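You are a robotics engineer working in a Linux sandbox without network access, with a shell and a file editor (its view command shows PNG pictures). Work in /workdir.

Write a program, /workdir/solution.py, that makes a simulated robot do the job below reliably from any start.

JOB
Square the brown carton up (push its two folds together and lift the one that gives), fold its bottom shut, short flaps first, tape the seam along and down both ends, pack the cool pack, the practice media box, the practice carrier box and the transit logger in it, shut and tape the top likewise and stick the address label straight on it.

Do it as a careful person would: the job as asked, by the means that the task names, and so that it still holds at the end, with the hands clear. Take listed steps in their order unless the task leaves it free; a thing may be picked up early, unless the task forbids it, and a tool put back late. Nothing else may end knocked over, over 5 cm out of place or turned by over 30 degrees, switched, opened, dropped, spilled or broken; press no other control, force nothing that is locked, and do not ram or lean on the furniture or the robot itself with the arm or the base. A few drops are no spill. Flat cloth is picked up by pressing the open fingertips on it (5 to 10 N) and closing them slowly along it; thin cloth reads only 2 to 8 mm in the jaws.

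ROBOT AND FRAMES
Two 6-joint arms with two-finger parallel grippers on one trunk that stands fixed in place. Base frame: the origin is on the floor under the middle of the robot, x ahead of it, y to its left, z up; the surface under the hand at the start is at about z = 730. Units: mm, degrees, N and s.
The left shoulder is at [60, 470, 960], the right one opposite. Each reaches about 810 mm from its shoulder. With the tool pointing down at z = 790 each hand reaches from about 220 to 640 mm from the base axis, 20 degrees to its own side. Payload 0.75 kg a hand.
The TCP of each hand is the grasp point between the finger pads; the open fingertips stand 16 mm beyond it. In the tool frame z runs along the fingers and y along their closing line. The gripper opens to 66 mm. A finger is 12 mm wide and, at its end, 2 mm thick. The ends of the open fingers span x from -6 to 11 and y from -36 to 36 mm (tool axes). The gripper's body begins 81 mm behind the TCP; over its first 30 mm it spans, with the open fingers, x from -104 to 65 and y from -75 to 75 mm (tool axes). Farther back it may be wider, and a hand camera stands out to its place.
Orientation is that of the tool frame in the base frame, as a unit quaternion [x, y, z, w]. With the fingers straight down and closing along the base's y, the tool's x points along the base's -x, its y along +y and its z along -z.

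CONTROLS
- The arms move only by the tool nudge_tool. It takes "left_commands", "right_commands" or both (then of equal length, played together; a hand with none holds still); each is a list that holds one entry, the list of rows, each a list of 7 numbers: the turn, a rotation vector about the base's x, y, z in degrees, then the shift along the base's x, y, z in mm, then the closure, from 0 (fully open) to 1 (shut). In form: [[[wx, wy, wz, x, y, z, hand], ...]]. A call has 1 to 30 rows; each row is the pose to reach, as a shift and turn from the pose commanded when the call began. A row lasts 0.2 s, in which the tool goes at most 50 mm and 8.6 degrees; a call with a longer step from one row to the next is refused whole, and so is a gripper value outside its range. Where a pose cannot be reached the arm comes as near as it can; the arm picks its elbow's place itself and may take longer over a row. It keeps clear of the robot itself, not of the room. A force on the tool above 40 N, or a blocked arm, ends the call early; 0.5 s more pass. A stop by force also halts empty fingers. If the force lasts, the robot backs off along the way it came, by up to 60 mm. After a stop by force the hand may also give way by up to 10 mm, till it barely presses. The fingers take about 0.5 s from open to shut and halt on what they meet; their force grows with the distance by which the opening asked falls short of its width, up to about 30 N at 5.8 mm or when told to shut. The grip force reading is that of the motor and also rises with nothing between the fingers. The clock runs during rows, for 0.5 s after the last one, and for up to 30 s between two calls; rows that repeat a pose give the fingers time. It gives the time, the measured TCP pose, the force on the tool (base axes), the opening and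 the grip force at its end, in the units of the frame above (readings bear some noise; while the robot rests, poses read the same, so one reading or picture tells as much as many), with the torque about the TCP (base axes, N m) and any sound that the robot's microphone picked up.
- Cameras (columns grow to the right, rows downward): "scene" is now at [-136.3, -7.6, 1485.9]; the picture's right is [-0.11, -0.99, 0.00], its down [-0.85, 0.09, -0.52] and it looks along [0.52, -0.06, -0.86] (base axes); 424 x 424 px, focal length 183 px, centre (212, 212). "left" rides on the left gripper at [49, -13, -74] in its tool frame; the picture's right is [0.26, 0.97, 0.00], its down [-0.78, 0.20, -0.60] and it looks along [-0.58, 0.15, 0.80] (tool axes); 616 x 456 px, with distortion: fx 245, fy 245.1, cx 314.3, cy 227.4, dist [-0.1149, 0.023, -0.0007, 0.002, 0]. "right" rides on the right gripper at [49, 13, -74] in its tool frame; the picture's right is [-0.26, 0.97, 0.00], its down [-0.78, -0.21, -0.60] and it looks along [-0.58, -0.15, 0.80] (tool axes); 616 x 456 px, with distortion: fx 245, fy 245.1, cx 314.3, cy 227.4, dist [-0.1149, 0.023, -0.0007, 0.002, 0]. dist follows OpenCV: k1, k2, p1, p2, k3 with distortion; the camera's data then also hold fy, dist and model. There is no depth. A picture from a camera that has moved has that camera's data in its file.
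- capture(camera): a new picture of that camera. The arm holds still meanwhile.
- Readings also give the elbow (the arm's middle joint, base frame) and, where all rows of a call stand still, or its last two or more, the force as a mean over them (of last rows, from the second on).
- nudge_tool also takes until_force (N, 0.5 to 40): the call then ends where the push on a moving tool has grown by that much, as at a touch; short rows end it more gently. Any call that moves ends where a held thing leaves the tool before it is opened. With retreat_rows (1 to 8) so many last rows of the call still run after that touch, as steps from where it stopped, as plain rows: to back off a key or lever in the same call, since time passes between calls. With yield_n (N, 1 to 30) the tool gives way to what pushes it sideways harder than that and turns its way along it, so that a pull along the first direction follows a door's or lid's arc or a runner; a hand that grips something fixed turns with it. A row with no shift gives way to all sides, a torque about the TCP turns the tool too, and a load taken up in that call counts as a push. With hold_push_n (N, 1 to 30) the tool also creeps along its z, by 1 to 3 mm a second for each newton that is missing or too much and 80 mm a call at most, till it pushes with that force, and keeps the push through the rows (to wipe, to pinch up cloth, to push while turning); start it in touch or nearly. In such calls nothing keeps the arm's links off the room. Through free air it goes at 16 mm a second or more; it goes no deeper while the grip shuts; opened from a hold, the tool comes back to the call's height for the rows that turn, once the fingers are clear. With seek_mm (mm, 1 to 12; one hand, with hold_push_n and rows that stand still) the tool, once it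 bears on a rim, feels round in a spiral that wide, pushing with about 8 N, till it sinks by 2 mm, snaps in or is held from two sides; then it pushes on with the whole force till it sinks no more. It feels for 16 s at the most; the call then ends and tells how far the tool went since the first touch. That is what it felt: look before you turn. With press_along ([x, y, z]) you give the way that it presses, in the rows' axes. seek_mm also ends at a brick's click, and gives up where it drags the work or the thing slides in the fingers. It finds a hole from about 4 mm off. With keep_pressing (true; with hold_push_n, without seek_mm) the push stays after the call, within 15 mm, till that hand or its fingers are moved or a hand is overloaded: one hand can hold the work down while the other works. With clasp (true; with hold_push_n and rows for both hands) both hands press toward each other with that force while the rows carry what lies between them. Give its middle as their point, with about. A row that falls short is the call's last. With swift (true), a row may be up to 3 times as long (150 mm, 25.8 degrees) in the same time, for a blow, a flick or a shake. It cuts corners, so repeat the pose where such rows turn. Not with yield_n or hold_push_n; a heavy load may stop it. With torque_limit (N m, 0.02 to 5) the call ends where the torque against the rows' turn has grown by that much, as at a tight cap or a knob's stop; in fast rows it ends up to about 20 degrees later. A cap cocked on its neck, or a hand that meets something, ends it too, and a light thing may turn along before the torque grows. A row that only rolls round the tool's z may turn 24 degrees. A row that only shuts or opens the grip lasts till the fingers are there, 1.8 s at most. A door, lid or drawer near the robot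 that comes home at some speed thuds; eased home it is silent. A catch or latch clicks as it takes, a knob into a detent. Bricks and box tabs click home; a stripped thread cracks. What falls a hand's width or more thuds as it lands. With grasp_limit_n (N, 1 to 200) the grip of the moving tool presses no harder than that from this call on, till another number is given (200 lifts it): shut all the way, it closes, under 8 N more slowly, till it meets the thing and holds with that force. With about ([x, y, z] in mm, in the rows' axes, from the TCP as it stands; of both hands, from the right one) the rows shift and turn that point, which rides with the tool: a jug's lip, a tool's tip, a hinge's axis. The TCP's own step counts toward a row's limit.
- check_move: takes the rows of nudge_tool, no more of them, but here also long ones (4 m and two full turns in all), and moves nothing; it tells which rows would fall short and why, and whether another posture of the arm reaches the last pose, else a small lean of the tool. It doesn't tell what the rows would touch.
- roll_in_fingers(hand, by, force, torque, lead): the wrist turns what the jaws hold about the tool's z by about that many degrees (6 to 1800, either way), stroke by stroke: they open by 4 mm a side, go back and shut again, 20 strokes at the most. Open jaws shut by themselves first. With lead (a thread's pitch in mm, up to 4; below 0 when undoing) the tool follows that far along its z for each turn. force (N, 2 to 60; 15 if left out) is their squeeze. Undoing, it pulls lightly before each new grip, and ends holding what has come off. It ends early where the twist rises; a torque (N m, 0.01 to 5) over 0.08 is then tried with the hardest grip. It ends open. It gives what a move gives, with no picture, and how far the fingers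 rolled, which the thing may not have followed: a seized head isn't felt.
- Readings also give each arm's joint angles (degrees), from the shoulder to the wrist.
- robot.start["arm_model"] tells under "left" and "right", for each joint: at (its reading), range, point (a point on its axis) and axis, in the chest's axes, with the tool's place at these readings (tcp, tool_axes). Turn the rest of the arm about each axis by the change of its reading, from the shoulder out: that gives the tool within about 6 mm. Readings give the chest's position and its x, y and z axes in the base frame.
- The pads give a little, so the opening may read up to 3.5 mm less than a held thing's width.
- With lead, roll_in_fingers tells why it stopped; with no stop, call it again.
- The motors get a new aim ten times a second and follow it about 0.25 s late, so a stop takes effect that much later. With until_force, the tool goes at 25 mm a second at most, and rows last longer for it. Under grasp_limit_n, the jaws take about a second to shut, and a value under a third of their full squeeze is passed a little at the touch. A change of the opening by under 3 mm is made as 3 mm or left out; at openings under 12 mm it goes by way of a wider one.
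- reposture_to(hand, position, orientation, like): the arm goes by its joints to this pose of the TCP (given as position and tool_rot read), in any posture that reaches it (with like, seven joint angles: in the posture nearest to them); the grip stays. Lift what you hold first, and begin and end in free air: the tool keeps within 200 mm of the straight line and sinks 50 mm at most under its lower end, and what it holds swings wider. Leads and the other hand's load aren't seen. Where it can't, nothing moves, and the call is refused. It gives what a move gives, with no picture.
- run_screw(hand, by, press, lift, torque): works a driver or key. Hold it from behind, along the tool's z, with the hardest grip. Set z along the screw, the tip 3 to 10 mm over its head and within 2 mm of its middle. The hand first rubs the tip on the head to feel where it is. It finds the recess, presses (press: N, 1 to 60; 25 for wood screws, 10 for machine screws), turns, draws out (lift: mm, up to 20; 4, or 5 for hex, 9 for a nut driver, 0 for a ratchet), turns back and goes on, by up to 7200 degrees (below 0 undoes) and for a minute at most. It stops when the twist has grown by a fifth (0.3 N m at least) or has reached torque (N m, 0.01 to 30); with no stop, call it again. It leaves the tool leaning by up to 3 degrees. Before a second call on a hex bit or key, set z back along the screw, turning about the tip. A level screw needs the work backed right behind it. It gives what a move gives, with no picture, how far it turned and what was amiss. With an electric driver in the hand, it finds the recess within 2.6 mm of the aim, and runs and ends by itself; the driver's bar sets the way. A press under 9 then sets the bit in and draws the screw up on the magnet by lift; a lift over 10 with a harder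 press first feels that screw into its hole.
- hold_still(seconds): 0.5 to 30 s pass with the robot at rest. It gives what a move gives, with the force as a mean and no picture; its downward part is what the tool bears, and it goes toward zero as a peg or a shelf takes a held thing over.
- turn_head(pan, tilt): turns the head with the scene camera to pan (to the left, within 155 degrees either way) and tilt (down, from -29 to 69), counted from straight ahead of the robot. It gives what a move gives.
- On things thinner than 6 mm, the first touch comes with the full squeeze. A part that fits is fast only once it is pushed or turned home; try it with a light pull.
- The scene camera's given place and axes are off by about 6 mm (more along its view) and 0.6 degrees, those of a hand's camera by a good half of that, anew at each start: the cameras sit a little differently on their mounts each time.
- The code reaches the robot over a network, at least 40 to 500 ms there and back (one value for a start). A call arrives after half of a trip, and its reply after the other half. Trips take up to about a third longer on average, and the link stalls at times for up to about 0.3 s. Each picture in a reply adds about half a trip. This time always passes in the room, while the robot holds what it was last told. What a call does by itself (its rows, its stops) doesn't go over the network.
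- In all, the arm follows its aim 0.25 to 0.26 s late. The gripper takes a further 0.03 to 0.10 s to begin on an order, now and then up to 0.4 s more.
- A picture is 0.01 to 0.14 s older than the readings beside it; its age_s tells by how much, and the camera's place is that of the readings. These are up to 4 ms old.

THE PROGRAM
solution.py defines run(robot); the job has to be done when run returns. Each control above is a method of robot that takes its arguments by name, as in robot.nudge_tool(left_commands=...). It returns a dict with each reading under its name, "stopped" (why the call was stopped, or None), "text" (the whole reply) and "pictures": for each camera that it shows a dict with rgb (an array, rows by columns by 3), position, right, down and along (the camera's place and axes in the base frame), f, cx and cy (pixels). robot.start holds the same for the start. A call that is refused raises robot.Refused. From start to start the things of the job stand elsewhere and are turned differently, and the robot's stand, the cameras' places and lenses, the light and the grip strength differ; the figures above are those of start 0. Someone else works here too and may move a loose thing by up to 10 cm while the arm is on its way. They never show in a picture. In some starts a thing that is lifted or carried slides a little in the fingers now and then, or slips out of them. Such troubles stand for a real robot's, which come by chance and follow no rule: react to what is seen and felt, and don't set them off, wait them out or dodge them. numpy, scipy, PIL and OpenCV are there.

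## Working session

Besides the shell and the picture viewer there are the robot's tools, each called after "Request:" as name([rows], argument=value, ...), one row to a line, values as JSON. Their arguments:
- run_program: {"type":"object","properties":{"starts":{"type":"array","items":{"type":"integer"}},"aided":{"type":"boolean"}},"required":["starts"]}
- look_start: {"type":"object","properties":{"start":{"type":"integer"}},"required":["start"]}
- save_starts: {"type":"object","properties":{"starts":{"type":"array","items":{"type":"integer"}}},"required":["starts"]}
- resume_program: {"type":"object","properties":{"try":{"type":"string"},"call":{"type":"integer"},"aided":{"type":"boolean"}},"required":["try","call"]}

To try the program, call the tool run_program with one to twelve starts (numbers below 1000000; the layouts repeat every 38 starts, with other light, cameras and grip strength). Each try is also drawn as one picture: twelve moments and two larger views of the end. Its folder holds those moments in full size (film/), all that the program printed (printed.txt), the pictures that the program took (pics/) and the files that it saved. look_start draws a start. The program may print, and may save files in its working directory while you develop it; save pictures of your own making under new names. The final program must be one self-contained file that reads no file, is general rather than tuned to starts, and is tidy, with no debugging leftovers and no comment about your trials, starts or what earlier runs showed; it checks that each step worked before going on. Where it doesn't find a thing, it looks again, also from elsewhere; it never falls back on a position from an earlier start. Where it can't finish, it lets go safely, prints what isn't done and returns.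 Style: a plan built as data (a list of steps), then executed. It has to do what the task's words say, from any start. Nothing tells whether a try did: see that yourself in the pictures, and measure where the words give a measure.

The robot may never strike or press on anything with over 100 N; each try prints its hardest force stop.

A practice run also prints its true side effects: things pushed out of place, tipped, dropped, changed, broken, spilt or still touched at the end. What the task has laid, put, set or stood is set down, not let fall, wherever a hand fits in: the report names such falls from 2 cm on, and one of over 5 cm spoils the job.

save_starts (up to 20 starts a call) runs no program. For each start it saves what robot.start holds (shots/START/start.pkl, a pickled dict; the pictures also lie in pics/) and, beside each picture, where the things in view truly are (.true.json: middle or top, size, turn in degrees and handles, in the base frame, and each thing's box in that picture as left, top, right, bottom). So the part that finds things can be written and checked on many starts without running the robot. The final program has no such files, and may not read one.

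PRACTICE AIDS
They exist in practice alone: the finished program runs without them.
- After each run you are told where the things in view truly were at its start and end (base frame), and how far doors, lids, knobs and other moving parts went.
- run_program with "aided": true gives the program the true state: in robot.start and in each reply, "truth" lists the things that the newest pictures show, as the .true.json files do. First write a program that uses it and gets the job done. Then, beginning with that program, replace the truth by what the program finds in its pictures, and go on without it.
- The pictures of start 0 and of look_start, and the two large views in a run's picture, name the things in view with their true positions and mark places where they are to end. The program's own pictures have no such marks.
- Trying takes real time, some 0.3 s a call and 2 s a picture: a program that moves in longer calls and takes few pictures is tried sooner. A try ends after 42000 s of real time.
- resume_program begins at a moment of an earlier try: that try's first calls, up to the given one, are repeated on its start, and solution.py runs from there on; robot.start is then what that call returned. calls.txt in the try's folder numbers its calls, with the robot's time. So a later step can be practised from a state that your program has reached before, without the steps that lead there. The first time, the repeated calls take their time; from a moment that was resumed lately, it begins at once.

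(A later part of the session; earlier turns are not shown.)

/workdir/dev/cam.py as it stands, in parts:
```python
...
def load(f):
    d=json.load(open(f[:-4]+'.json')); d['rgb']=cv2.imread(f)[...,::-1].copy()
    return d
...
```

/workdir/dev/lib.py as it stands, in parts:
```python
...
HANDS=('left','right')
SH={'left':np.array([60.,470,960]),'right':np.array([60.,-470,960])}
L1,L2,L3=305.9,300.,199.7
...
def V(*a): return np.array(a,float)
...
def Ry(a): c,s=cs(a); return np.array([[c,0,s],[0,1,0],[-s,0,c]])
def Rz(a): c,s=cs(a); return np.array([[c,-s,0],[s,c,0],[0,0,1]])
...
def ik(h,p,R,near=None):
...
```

View /workdir/tmp/m.png

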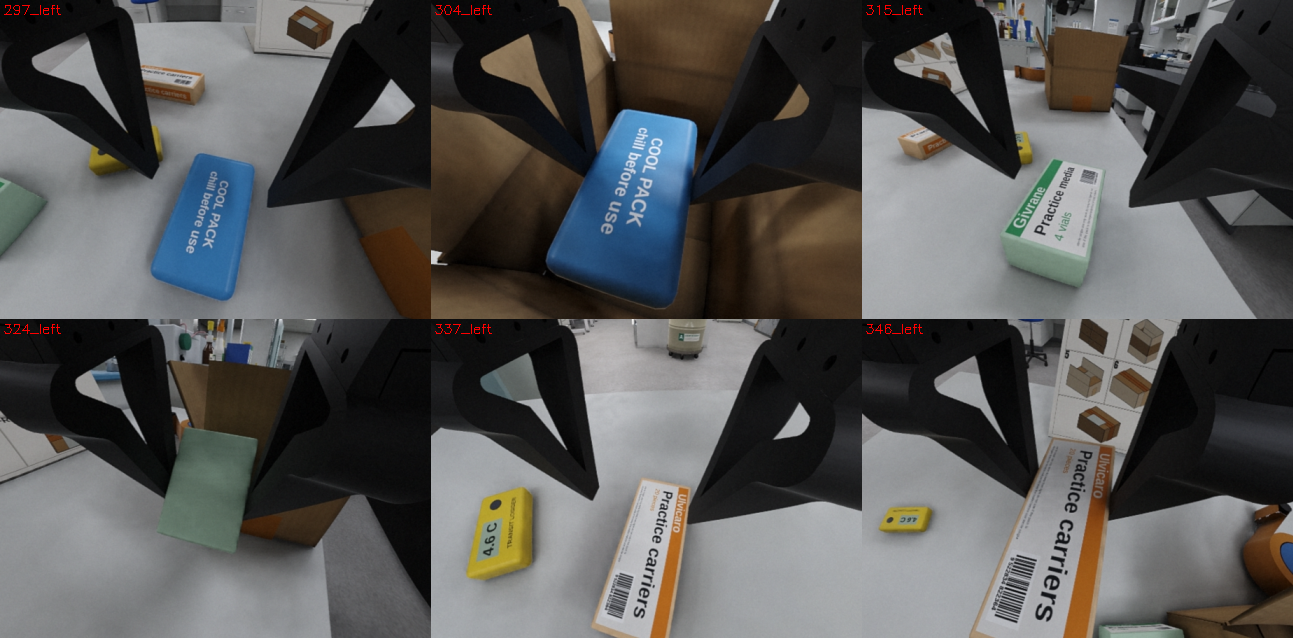

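```bash
cd /workdir; cat dev/servo.py; find runs -name '*.pkl' | xargs ls -la | head; cat dev/ba3.py dev/ba.py; cat dev/e3.py | head -40
```

```text
from lib0 import *
np.set_printoptions(precision=2)
log=pickle.load(open('../runs/006_start3/servo.pkl','rb'))
def jac(h,q):
    sg=-1 if h=='left' else 1
    R1=Rz(sg*q[0]); Ru=R1@Ry(q[1]); e=SH[h]+Ru@V(59.7,0,300); R3=R1@Ry(q[1]+q[2]); w=e+R3@V(0,0,L2)
    R4=R3@Rz(sg*q[3]); R5=R4@Ry(q[4]); R=R5@Rz(sg*q[5]); p=w+R@V(0,0,L3)
    ax=[V(0,0,sg),R1[:,1],R1[:,1],sg*R3[:,2],R4[:,1],sg*R[:,2]]; pt=[SH[h],SH[h],e,e,w,w]
    return np.array([np.r_[np.cross(a,p-c)/1000,a] for a,c in zip(ax,pt)]).T
from plot import *
A=[[[] for j in range(6)] for i in range(2)]
for h in HANDS:
    E=[];T=[];D=[];prev=None
    for l in log:
        o=l['o']; qm=ik(h,V(*o[h+'_position']),Rot.from_quat(o[h+'_tool_rot']).as_matrix())[0]; qc=ik(h,l['cp'][h],l['cR'][h])[0]
        if l['tag']=='uf': break
        if prev is not None: E.append(qc-qm); T.append(jac(h,qm).T@np.r_[o[h+'_ft_force'],o[h+'_moment']]); D.append(qc-prev)
        prev=qm
    E,T,D=map(np.array,(E,T,D))
    for j in range(6):
        A[0][j].append((E[:,j],T[:,j])); A[1][j].append((np.sign(D[:,j])*np.sqrt(abs(D[:,j])),E[:,j]))
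        k=np.polyfit(np.radians(E[:,j]),T[:,j],1); print(h,j,k,(T[:,j]-np.polyval(k,np.radians(E[:,j]))).std())
cv2.imwrite('../tmp/a.png',np.vstack([np.hstack([panel(a) for a in r]) for r in A]))
-rw-r--r-- 1 agent agent 30187260 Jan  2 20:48 runs/005_start3/cal.pkl
-rw-r--r-- 1 agent agent 30187262 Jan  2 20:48 runs/005_start41/cal.pkl
-rw-r--r-- 1 agent agent   155982 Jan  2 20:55 runs/006_start3/servo.pkl
-rw-r--r-- 1 agent agent    10890 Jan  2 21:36 runs/015_start3/log.pkl
-rw-r--r-- 1 agent agent  1085582 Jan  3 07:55 runs/080_start3/log.pkl
-rw-r--r-- 1 agent agent 19017834 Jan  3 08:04 runs/081_start3/log.pkl
import sys
from ba2 import *
def chain(h,q):
    sg=-1 if h=='left' else 1
    R1=Rz(sg*q[0]); Ru=R1@Ry(q[1]); e=SH[h]+Ru@V(59.7,0,300); R3=R1@Ry(q[1]+q[2]); w=e+R3@V(0,0,L2)
    R4=R3@Rz(sg*q[3]); R5=R4@Ry(q[4]); R=R5@Rz(sg*q[5]); p=w+R@V(0,0,L3)
    ax=[V(0,0,sg),R1[:,1],R1[:,1],sg*R3[:,2],R4[:,1],sg*R[:,2]]; pt=[SH[h],SH[h],e,e,w,w]
    ms=[(1,.79,SH[h]+Ru@V(20,0,226)),(2,.32,e+R3[:,2]*106),(3,.41,e+R3[:,2]*251),(4,.115,w+R[:,2]*47),(5,.8,w+R@V(-18,0,100))]
    tau=V(*[sum(np.cross(c-pt[j],V(0,0,-9.81*m))@ax[j]/1000 for k,m,c in ms if k>=j) for j in range(6)])
    return p,R,tau
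base=[chain(l['h'],l['q'][l['h']]) for l in log]
def model(x,mode):
    P=[];RR=[];out=[]
    for i,l in enumerate(log):
        h=l['h']; y=x[:30] if h=='left' else x[30:60]; p0,Rq,tau=base[i]
        dq=y[:6]+y[6:12]*tau+y[12:18]*np.tanh(tau/.05)
        p,R,_=chain(h,l['q'][h]+dq); D=R@Rq.T
        pt=l['p'][h]+p-p0; Rt=D@l['R'][h]
        pt=pt+Rt@y[24:27]
        P.append(pt+Rt@(l['R'][h].T@(P0[i]-l['p'][h])+y[18:21])); RR.append(Rt@Rot.from_rotvec(np.radians(y[21:24])).as_matrix()@l['R'][h].T@R0[i]); out.append((pt-l['p'][h],rv(D),dq))
    return np.array(P),np.array(RR),out
Pb,Rb=poses(np.zeros(N*6))
for mode,(sc_,sb) in {'off':(1e-4,1e-4),'comp':(1,1e-4),'both':(1,1)}.items():
    sig=np.tile(np.r_[[2]*6,V(1e-4,.3,.3,1,1,1)*sc_,V(1e-4,1e-4,.5,.5,.5,.5)*sb,[2]*3,[.3]*3,[1e-4]*6],2)
    free=sig>1e-3
    def full(z): x=np.zeros(60); x[free]=z*sig[free]; return x
    z=np.zeros(free.sum())
    for sc in (8,2,.5): z=least_squares(lambda z:np.r_[epi(*model(full(z),0)[:2]),z*.5],z,loss='cauchy' if sc<8 else 'soft_l1',f_scale=sc,max_nfev=8).x
    x=full(z); P,R,out=model(x,0); print(mode,'median px',np.median(abs(epi(P,R))).round(3))
    np.set_printoptions(precision=2)
    for k,h in enumerate(HANDS): y=x[30*k:]; print('  ',h,'off',y[:6],'comp',y[7:12],'back',y[14:18],'cam',y[18:24])
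print(np.array([o[0] for o in out])[::3].T)
import sys
from cam import *
from scipy.optimize import least_squares
from scipy.sparse import lil_matrix
run=sys.argv[1]
log=[e for e in pickle.load(open(f'../runs/{run}/cal.pkl','rb')) if e['tag']=='cal']
cams=[Cam(e['pic']) for e in log]
# finger masks: pixels dark in all the pictures of a hand
mask={}
for h in HANDS:
    g=np.array([c.im.max(2) for c,e in zip(cams,log) if e['h']==h]); mask[h]=cv2.erode((np.percentile(g,75,axis=0)>85).astype('uint8'),np.ones((9,9)))
sift=cv2.SIFT_create(contrastThreshold=.015)
F=[]
for c,e in zip(cams,log):
    g=cv2.resize(cv2.cvtColor(c.im,cv2.COLOR_RGB2GRAY),None,fx=2,fy=2,interpolation=cv2.INTER_CUBIC)
    k,d=sift.detectAndCompute(g,cv2.resize(mask[e['h']],None,fx=2,fy=2)); uv=np.array([p.pt for p in k])/2-.375
    r=c.ray(uv)@c.R; F.append((uv,d,r[:,:2]/r[:,2:]))
bf=cv2.BFMatcher(); M=[]
for i in range(len(cams)):
    for j in range(i):
        m=[a for a,b in bf.knnMatch(F[i][1],F[j][1],k=2) if a.distance<.75*b.distance]
        if len(m)<15: continue
        a=np.array([x.queryIdx for x in m]); b=np.array([x.trainIdx for x in m])
        ra=cams[i].ray(F[i][0][a]); rb=cams[j].ray(F[j][0][b]); n=np.cross(cams[j].p-cams[i].p,ra); n/=np.linalg.norm(n,axis=1)[:,None]
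        ok=abs((n*rb).sum(1))/np.linalg.norm(rb,axis=1)<.2; a,b=a[ok],b[ok]
        if len(a)<12: continue
        E,inl=cv2.findEssentialMat(F[i][2][a],F[j][2][b],np.eye(3),cv2.RANSAC,.999,.8/245); inl=inl.ravel()>0
        if inl.sum()>=12: M.append((i,j,F[i][2][a[inl]][:120],F[j][2][b[inl]][:120]))
print(len(M),'pairs',np.bincount([m[0] for m in M]+[m[1] for m in M]))
pickle.dump((M,[{k:v for k,v in e.items() if k!='pic'} for e in log],[(c.p,c.R) for c in cams]),open(f'../tmp/{run}_m.pkl','wb'))
def run(robot):
    b=Bot(robot); rng=np.random.default_rng(1); log=[]
    park={'left':V(250,380,1050),'right':V(250,-380,1050)}
    b.go(left=(park['left'],DOWN),right=(park['right'],DOWN))
    def shot(h,tag):
        p=b.cap(h); log.append(dict(h=h,tag=tag,pic=p,q=dict(b.q),p=dict(b.p),R=dict(b.R),cp=dict(b.cp),cR=dict(b.cR),f=dict(b.f),truth=b.lastcap.get('truth'),gap=dict(b.gap)))
    shot('scene','s')
    p,R=aim('left',(380,230,1010),(380,-60,1010),(0,1,0) if 0 else (-1,0,0))
    b.go(left=(p,R),right=(V(380,-60,960),DOWN)); shot('left','g')
    b.go(right=(V(380,-60,960),Rz(90)@DOWN,1.)); shot('left','g'); shot('right','closed')
    b.go(left=(park['left'],DOWN),right=(park['right'],DOWN,0.))
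    for h in HANDS:
        sg=1 if h=='left' else -1; n=0
        while n<16:
            eye=V(rng.uniform(230,520),sg*rng.uniform(-50,400)-40,rng.uniform(930,1120)); tg=V(rng.uniform(400,650),rng.uniform(-200,100),760)
            a=rng.uniform(0,360); p,R=aim(h,eye,tg,(np.cos(np.radians(a)),np.sin(np.radians(a)),0)); m,q=margin(h,p,R)
            if m<12 or p[2]<880 or p[0]>540 or abs(q[3])>100 or q[4]<20 or abs(q[5])>140 or R[2,2]>0.1 or (p-R[:,2]*200)[2]<950: continue
            try: b.take(robot.reposture_to(hand=h,position=list(p),orientation=list(Rot.from_matrix(R).as_quat()),like=list(np.insert(q,2,0))))
            except robot.Refused as e: print(e); continue
            b.cp[h],b.cR[h]=p,R; n+=1; shot(h,'cal')
        b.take(robot.reposture_to(hand=h,position=list(park[h]),orientation=[0,1,0,0],like=list(np.insert(margin(h,park[h],DOWN)[1],2,0)))); b.cp[h],b.cR[h]=park[h],DOWN
    print(b.o['text'][:300])
    pickle.dump(log,open('cal.pkl','wb'))
    print('.'*1500)
```

```bash
cd /workdir; cat > tmp/sv.py <<'E'
exec(open('dev/lib.py').read()); np.set_printoptions(precision=2)
def grav(h,q):
    sg=-1 if h=='left' else 1
    R1=Rz(sg*q[0]); Ru=R1@Ry(q[1]); e=SH[h]+Ru@V(59.7,0,300); R3=R1@Ry(q[1]+q[2]); w=e+R3@V(0,0,L2)
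    R4=R3@Rz(sg*q[3]); R5=R4@Ry(q[4]); R=R5@Rz(sg*q[5]); p=w+R@V(0,0,L3)
    ax=[V(0,0,sg),R1[:,1],R1[:,1],sg*R3[:,2],R4[:,1],sg*R[:,2]]; pt=[SH[h],SH[h],e,e,w,w]
    ms=[(1,.79,SH[h]+Ru@V(20,0,226)),(2,.32,e+R3[:,2]*106),(3,.41,e+R3[:,2]*251),(4,.115,w+R[:,2]*47),(5,.8,w+R@V(-18,0,100))]
    return V(*[sum(np.cross(c-pt[j],V(0,0,-9.81*m))@ax[j]/1000 for k,m,c in ms if k>=j) for j in range(6)])
def fit(tag,E,D,G):
    E,D,G=map(np.array,(E,D,G)); o=[]
    for j in range(6):
        m=abs(D[:,j])>4; A=np.c_[np.sign(D[m,j]),G[m,j]*(j>0)]; k=np.linalg.lstsq(A,E[m,j],rcond=None)[0]; o.append((*k,(E[m,j]-A@k).std(),m.sum()))
    o=np.array(o); print(tag,'d',o[:,0],'g',o[:,1],'res',o[:,2],o[:,3])
log=pickle.load(open('runs/006_start3/servo.pkl','rb'))
for h in HANDS:
    E=[];G=[];D=[];prev=None
    for l in log:
        o=l['o']; qm=ik(h,V(*o[h+'_position']),Rot.from_quat(o[h+'_tool_rot']).as_matrix()); qc=ik(h,l['cp'][h],l['cR'][h])
        if l['tag']=='uf': break
        if prev is not None: E.append(qc-qm); D.append(qc-prev); G.append(grav(h,qm))
        prev=qm
    fit(h,E,D,G)
    if h=='left':
        for l,e,d in list(zip(log[1:],E,D))[:40:1]: print(l['tag'],d.round(1),e.round(1))
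for run in ('3','41'):
  log=pickle.load(open(f'runs/005_start{run}/cal.pkl','rb'))
  for h in HANDS:
    E=[];G=[];D=[];prev=None
    for l in log:
        if l['tag']!='cal' or l['h']!=h: continue
        qm=ik(h,l['p'][h],l['R'][h],l['q'][h]); qc=ik(h,l['cp'][h],l['cR'][h],qm)
        if prev is not None: E.append(qc-qm); D.append(qc-prev); G.append(grav(h,qm))
        prev=qm
    fit(run+h,E,D,G)
E
python3 tmp/sv.py | cut -c1-150
```

```text
left d [0.28 0.67 0.42 0.39 0.56 0.44] g [ 0.   -0.   -0.   -0.05  0.25 -7.09] res [0.26 0.23 0.49 0.35 0.23 0.44] [16. 15. 16. 16. 11. 15.]
m [-30.1  43.5 -16.6  32.8  -1.  -56.6] [ 0.3  0.6 -1.  -0.6  0.1 -0.4]
m [ 1.9 -1.   2.5 -2.9 -2.3 -0.1] [ 0.5 -1.   0.3 -1.1 -0.8  0.1]
m [ 2.2 -4.3  5.8  0.6 -3.1  0.4] [ 0.5 -1.1  0.6 -0.4 -1.3 -0.1]
m [ 1.3 -1.7  1.2 -0.2 -2.2 -0.2] [ 0.6 -1.   0.4 -0.5 -1.  -0. ]
m [ 0.3 -0.6 -0.  -0.5 -0.4 -0.3] [ 0.4 -0.5 -0.2 -0.7 -0.5 -0.2]
m [ 14.3 -30.2   6.2  -4.3   0.6  -1.6] [ 1.  -0.9  0.5 -1.1 -1.   0.2]
m [ 5.  -3.7 -0.9 -3.8 -2.9 -2.2] [ 0.9 -1.   0.1 -1.  -1.3  0.1]
m [-0.8  2.5 -2.4  0.1  2.  -4.8] [ 0.7 -0.2  0.2 -0.6 -1.   0.1]
m [ 0.6 -0.4 -0.5 -1.  -0.2 -0.7] [ 0.8 -0.5  0.2 -0.9 -0.9  0.2]
m [ 1.  -0.7  0.5 -1.2 -1.5  0.4] [ 0.9 -0.7  0.5 -1.  -1.5  0.5]
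m [ 25.1  10.4   4.8 -24.9 -32.6  63. ] [ 0.4  0.8 -0.5 -1.  -0.6  1.1]
m [ 6.5  7.5 -4.3 -8.5  1.   9.7] [ 0.2  0.9 -0.8 -0.6  0.3  0.5]
m [-0.   2.2 -0.3 -0.7 -2.9  3.6] [ 0.1  0.8  0.1 -0.7 -0.5  1. ]
m [-0.1  1.  -0.8  0.2  1.5  0.4] [ 0.1  0.7 -0.7 -0.5  0.1  0.5]
m [ 0.1  0.3  0.1 -0.1 -0.3  0.8] [ 0.1  0.3  0.  -0.5 -0.2  0.8]
m [-19.8  13.2 -24.6  -8.5  17.2  -2.9] [ 0.1  0.4 -0.7 -0.6  0.3  0.5]
m [  5.4  -0.2   7.  -11.8  -4.5   9. ] [ 0.4 -0.2  0.1 -1.1 -0.3  1.2]
m [ 1.1 -0.3  0.9 -1.8 -0.6  3.8] [ 0.3 -0.4 -0.1 -0.8 -0.1  0.8]
m [ 1.  -1.1  0.8 -1.2 -0.6  0.4] [ 0.3 -0.3 -0.3 -0.9  0.1  0.7]
m [-0.  -0.3 -0.6  0.1  0.2 -0.3] [-0.  -0.3 -0.7 -0.3  0.4  0.4]
m [ 26.7 -20.9  25.8   3.9 -22.9   2.2] [ 0.6 -0.4  0.6 -1.3 -0.6  1.8]
m [-0.1  4.1 -5.4  6.5  1.3 -7.4] [ 0.4  0.7 -0.4 -1.  -0.   1. ]
m [-1.2  3.3 -1.   0.9 -0.7 -2.4] [ 0.4  0.8 -0.5 -1.  -0.4  1.2]
m [ 1.4  1.  -0.4 -2.   0.1  3.2] [ 0.6  0.6 -0.4 -1.1 -0.2  1.5]
m [ 0.6  0.6 -0.1 -0.9 -0.6  1.4] [ 0.6  0.5  0.  -1.  -0.7  1.4]
m [ 10.3  -1.8   5.  -33.8   4.4  31.3] [ 0.6 -0.   0.4 -1.2  0.5  1.9]
m [ 4.4  6.1 -1.8 -6.3  2.2 14.1] [ 0.2  1.1 -1.  -0.4  0.7  1.1]
m [-0.1  2.2  2.8 -5.8 -1.2  7.7] [-0.   1.   0.2 -1.   0.   1.3]
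m [-0.3  0.1  1.1 -0.5 -1.   1.8] [-0.1  0.  -0.  -0.2  0.1  1. ]
m [-0.3  0.1  0.1 -0.3  0.1  1.4] [-0.1  0.1  0.  -0.4  0.2  1.4]
m [-70.    9.3 -29.4  85.4  31.3 -89.8] [ 0.5  0.7 -0.8 -0.6 -0.1 -0.1]
m [ 3.5 -0.3 -0.6 -6.   2.5  2.6] [ 0.5 -0.5 -0.2 -0.7 -0.4 -0.1]
m [ 0.9 -1.1  1.3 -2.1 -3.3 -1.7] [ 0.5 -0.9  0.4 -0.8 -0.9 -0.1]
m [ 1.2 -0.3  0.7 -1.2 -2.7 -0.3] [ 0.6 -0.3  0.3 -0.8 -0.9  0.1]
m [ 0.7 -0.2  0.2 -1.  -0.8  0.2] [ 0.5 -0.3  0.3 -0.7 -0.8 -0. ]
m [ 23.3 -10.6  17.8  -3.   -7.9  -1. ] [ 0.8 -0.5  0.3 -0.7 -1.2  0.3]
m [ 0.   0.6 -1.2 -0.  -3.9 -2.8] [ 0.5  0.7 -0.6 -0.6 -1.1  0.3]
m [-1.1  2.7 -2.6 -1.3 -0.3 -1.2] [ 0.3  0.7 -0.4 -0.7 -0.8 -0.4]
m [-0.   1.  -0.9 -0.9  0.1 -0.8] [ 0.5  0.6 -0.5 -1.  -0.4  0.2]
m [ 0.   0.5 -0.3 -0.8 -0.7 -0.5] [ 0.4  0.3 -0.1 -0.7 -1.   0.3]
right d [0.04 0.36 0.45 0.23 0.56 0.39] g [ 0.    0.03  0.05  0.27  3.96 -0.56] res [0.17 0.54 0.56 0.36 0.67 0.44] [ 8. 17. 18. 14. 18. 21.]
3left d [0.1  0.8  0.37 0.27 0.22 0.27] g [ 0.   -0.13 -0.11 -0.64 -0.46 -0.8 ] res [0.08 0.15 0.2  0.13 0.25 0.13] [12. 11. 15. 14. 13. 14.]
3right d [0.09 0.71 0.49 0.39 0.35 0.17] g [ 0.   -0.13 -0.1  -0.37 -0.04 -1.71] res [0.13 0.12 0.11 0.3  0.24 0.23] [12. 11. 15. 14. 15. 14.]
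41left d [0.12 0.87 0.48 0.25 0.15 0.28] g [ 0.   -0.13 -0.11 -0.6  -0.53 -1.33] res [0.1  0.13 0.15 0.15 0.16 0.24] [12. 11. 15. 14. 13. 14.]
41right d [0.15 0.65 0.41 0.43 0.04 0.16] g [ 0.   -0.13 -0.11 -0.38 -0.9  -2.39] res [0.13 0.18 0.14 0.17 0.2  0.24] [12. 11. 15. 14. 15. 14.]
```

```bash
cd /workdir; python3 - <<'E'
import cv2,numpy as np,json
ims=[]
for s in (0,2,5,7,9,11,14,17,19):
    im=cv2.imread(f'shots/{s}/pics/000_scene.png'); d=json.load(open(f'shots/{s}/pics/000_scene.json'))
    im=cv2.resize(im[40:240,60:380],None,fx=1.6,fy=1.6,interpolation=cv2.INTER_CUBIC); cv2.putText(im,str(s),(3,15),0,.5,(0,0,255),1); ims.append(im); print(s,d['position'],d['along'],d['f'],end='; ')
cv2.imwrite('tmp/m.png',np.vstack([np.hstack(ims[i:i+3]) for i in (0,3,6)]))
E
```

```text
0 [-136.3, -7.6, 1485.9] [0.515, -0.0555, -0.8554] 182.6; 2 [-133.5, -5.6, 1488.7] [0.5491, -0.0419, -0.8347] 185.3; 5 [-143.7, -7.0, 1479.1] [0.4265, -0.047, -0.9033] 170.4; 7 [-131.4, -9.2, 1491.6] [0.5775, -0.07, -0.8134] 201.2; 9 [-139.5, -8.3, 1483.0] [0.477, -0.059, -0.8769] 162.6; 11 [-133.0, -2.8, 1489.1] [0.5542, -0.021, -0.8321] 163.7; 14 [-124.5, -13.0, 1501.8] [0.6728, -0.1062, -0.7322] 191.6; 17 [-134.2, -13.5, 1489.2] [0.5461, -0.1011, -0.8316] 165.6; 19 [-147.4, -8.1, 1476.3] [0.3838, -0.0522, -0.9219] 159.5; 
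```

View /workdir/tmp/m.png

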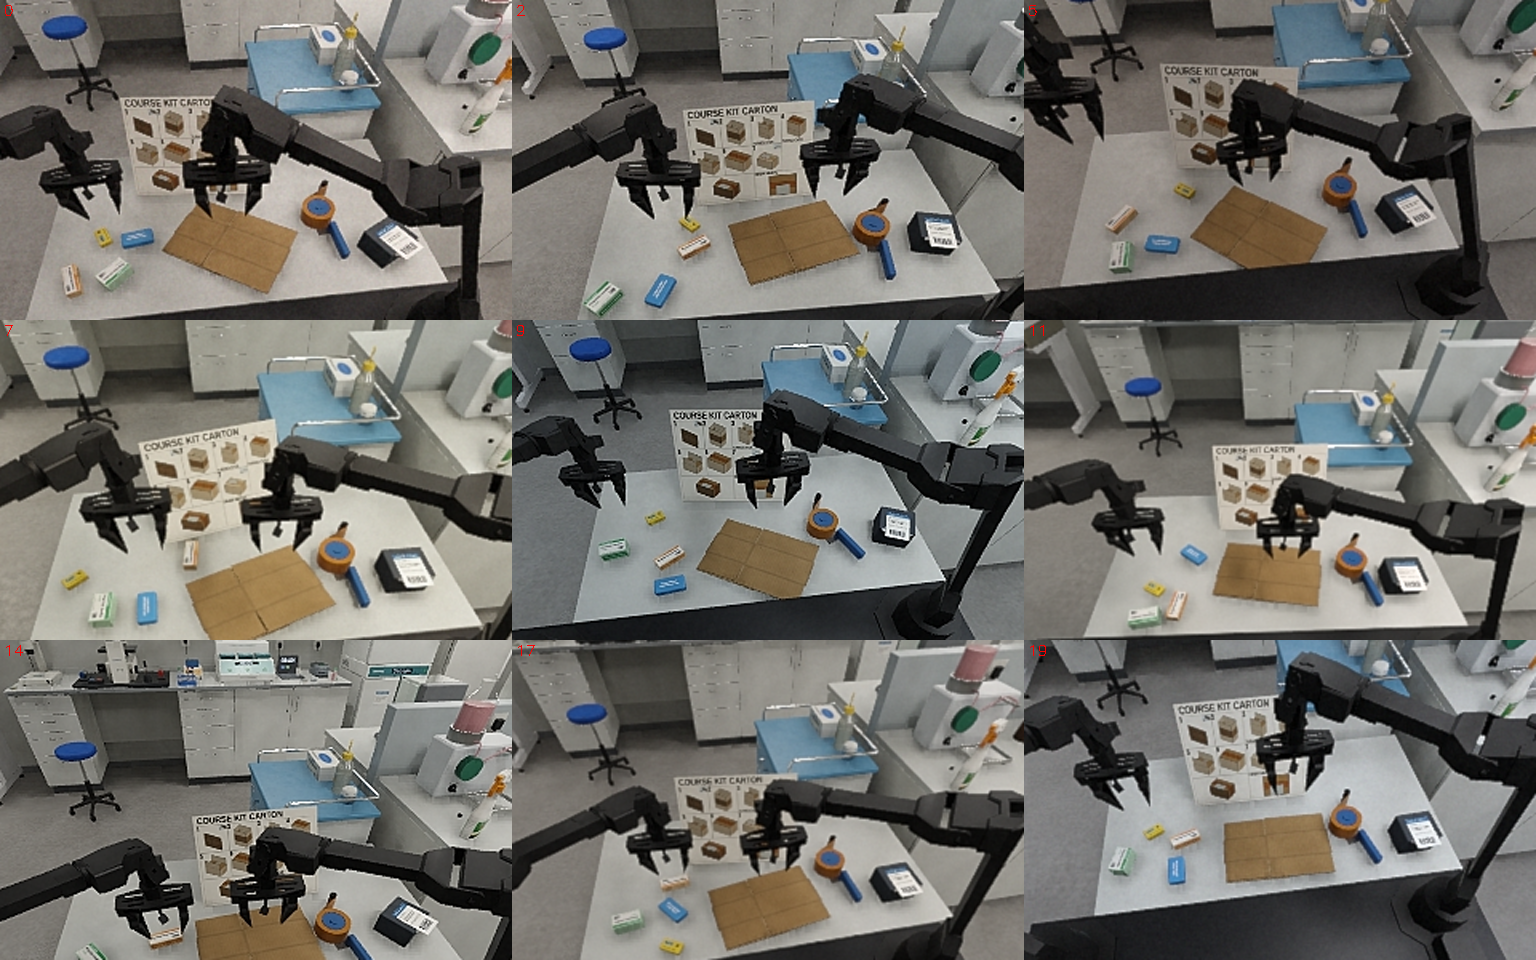

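```bash
cd /workdir/dev; python3 lay.py >/dev/null; cd ..; python3 -c "
import cv2
a=cv2.imread('tmp/lay.png'); cv2.imwrite('tmp/m.png',cv2.resize(a,None,fx=.75,fy=.75,interpolation=cv2.INTER_AREA))"
```

```text
(no output)
```

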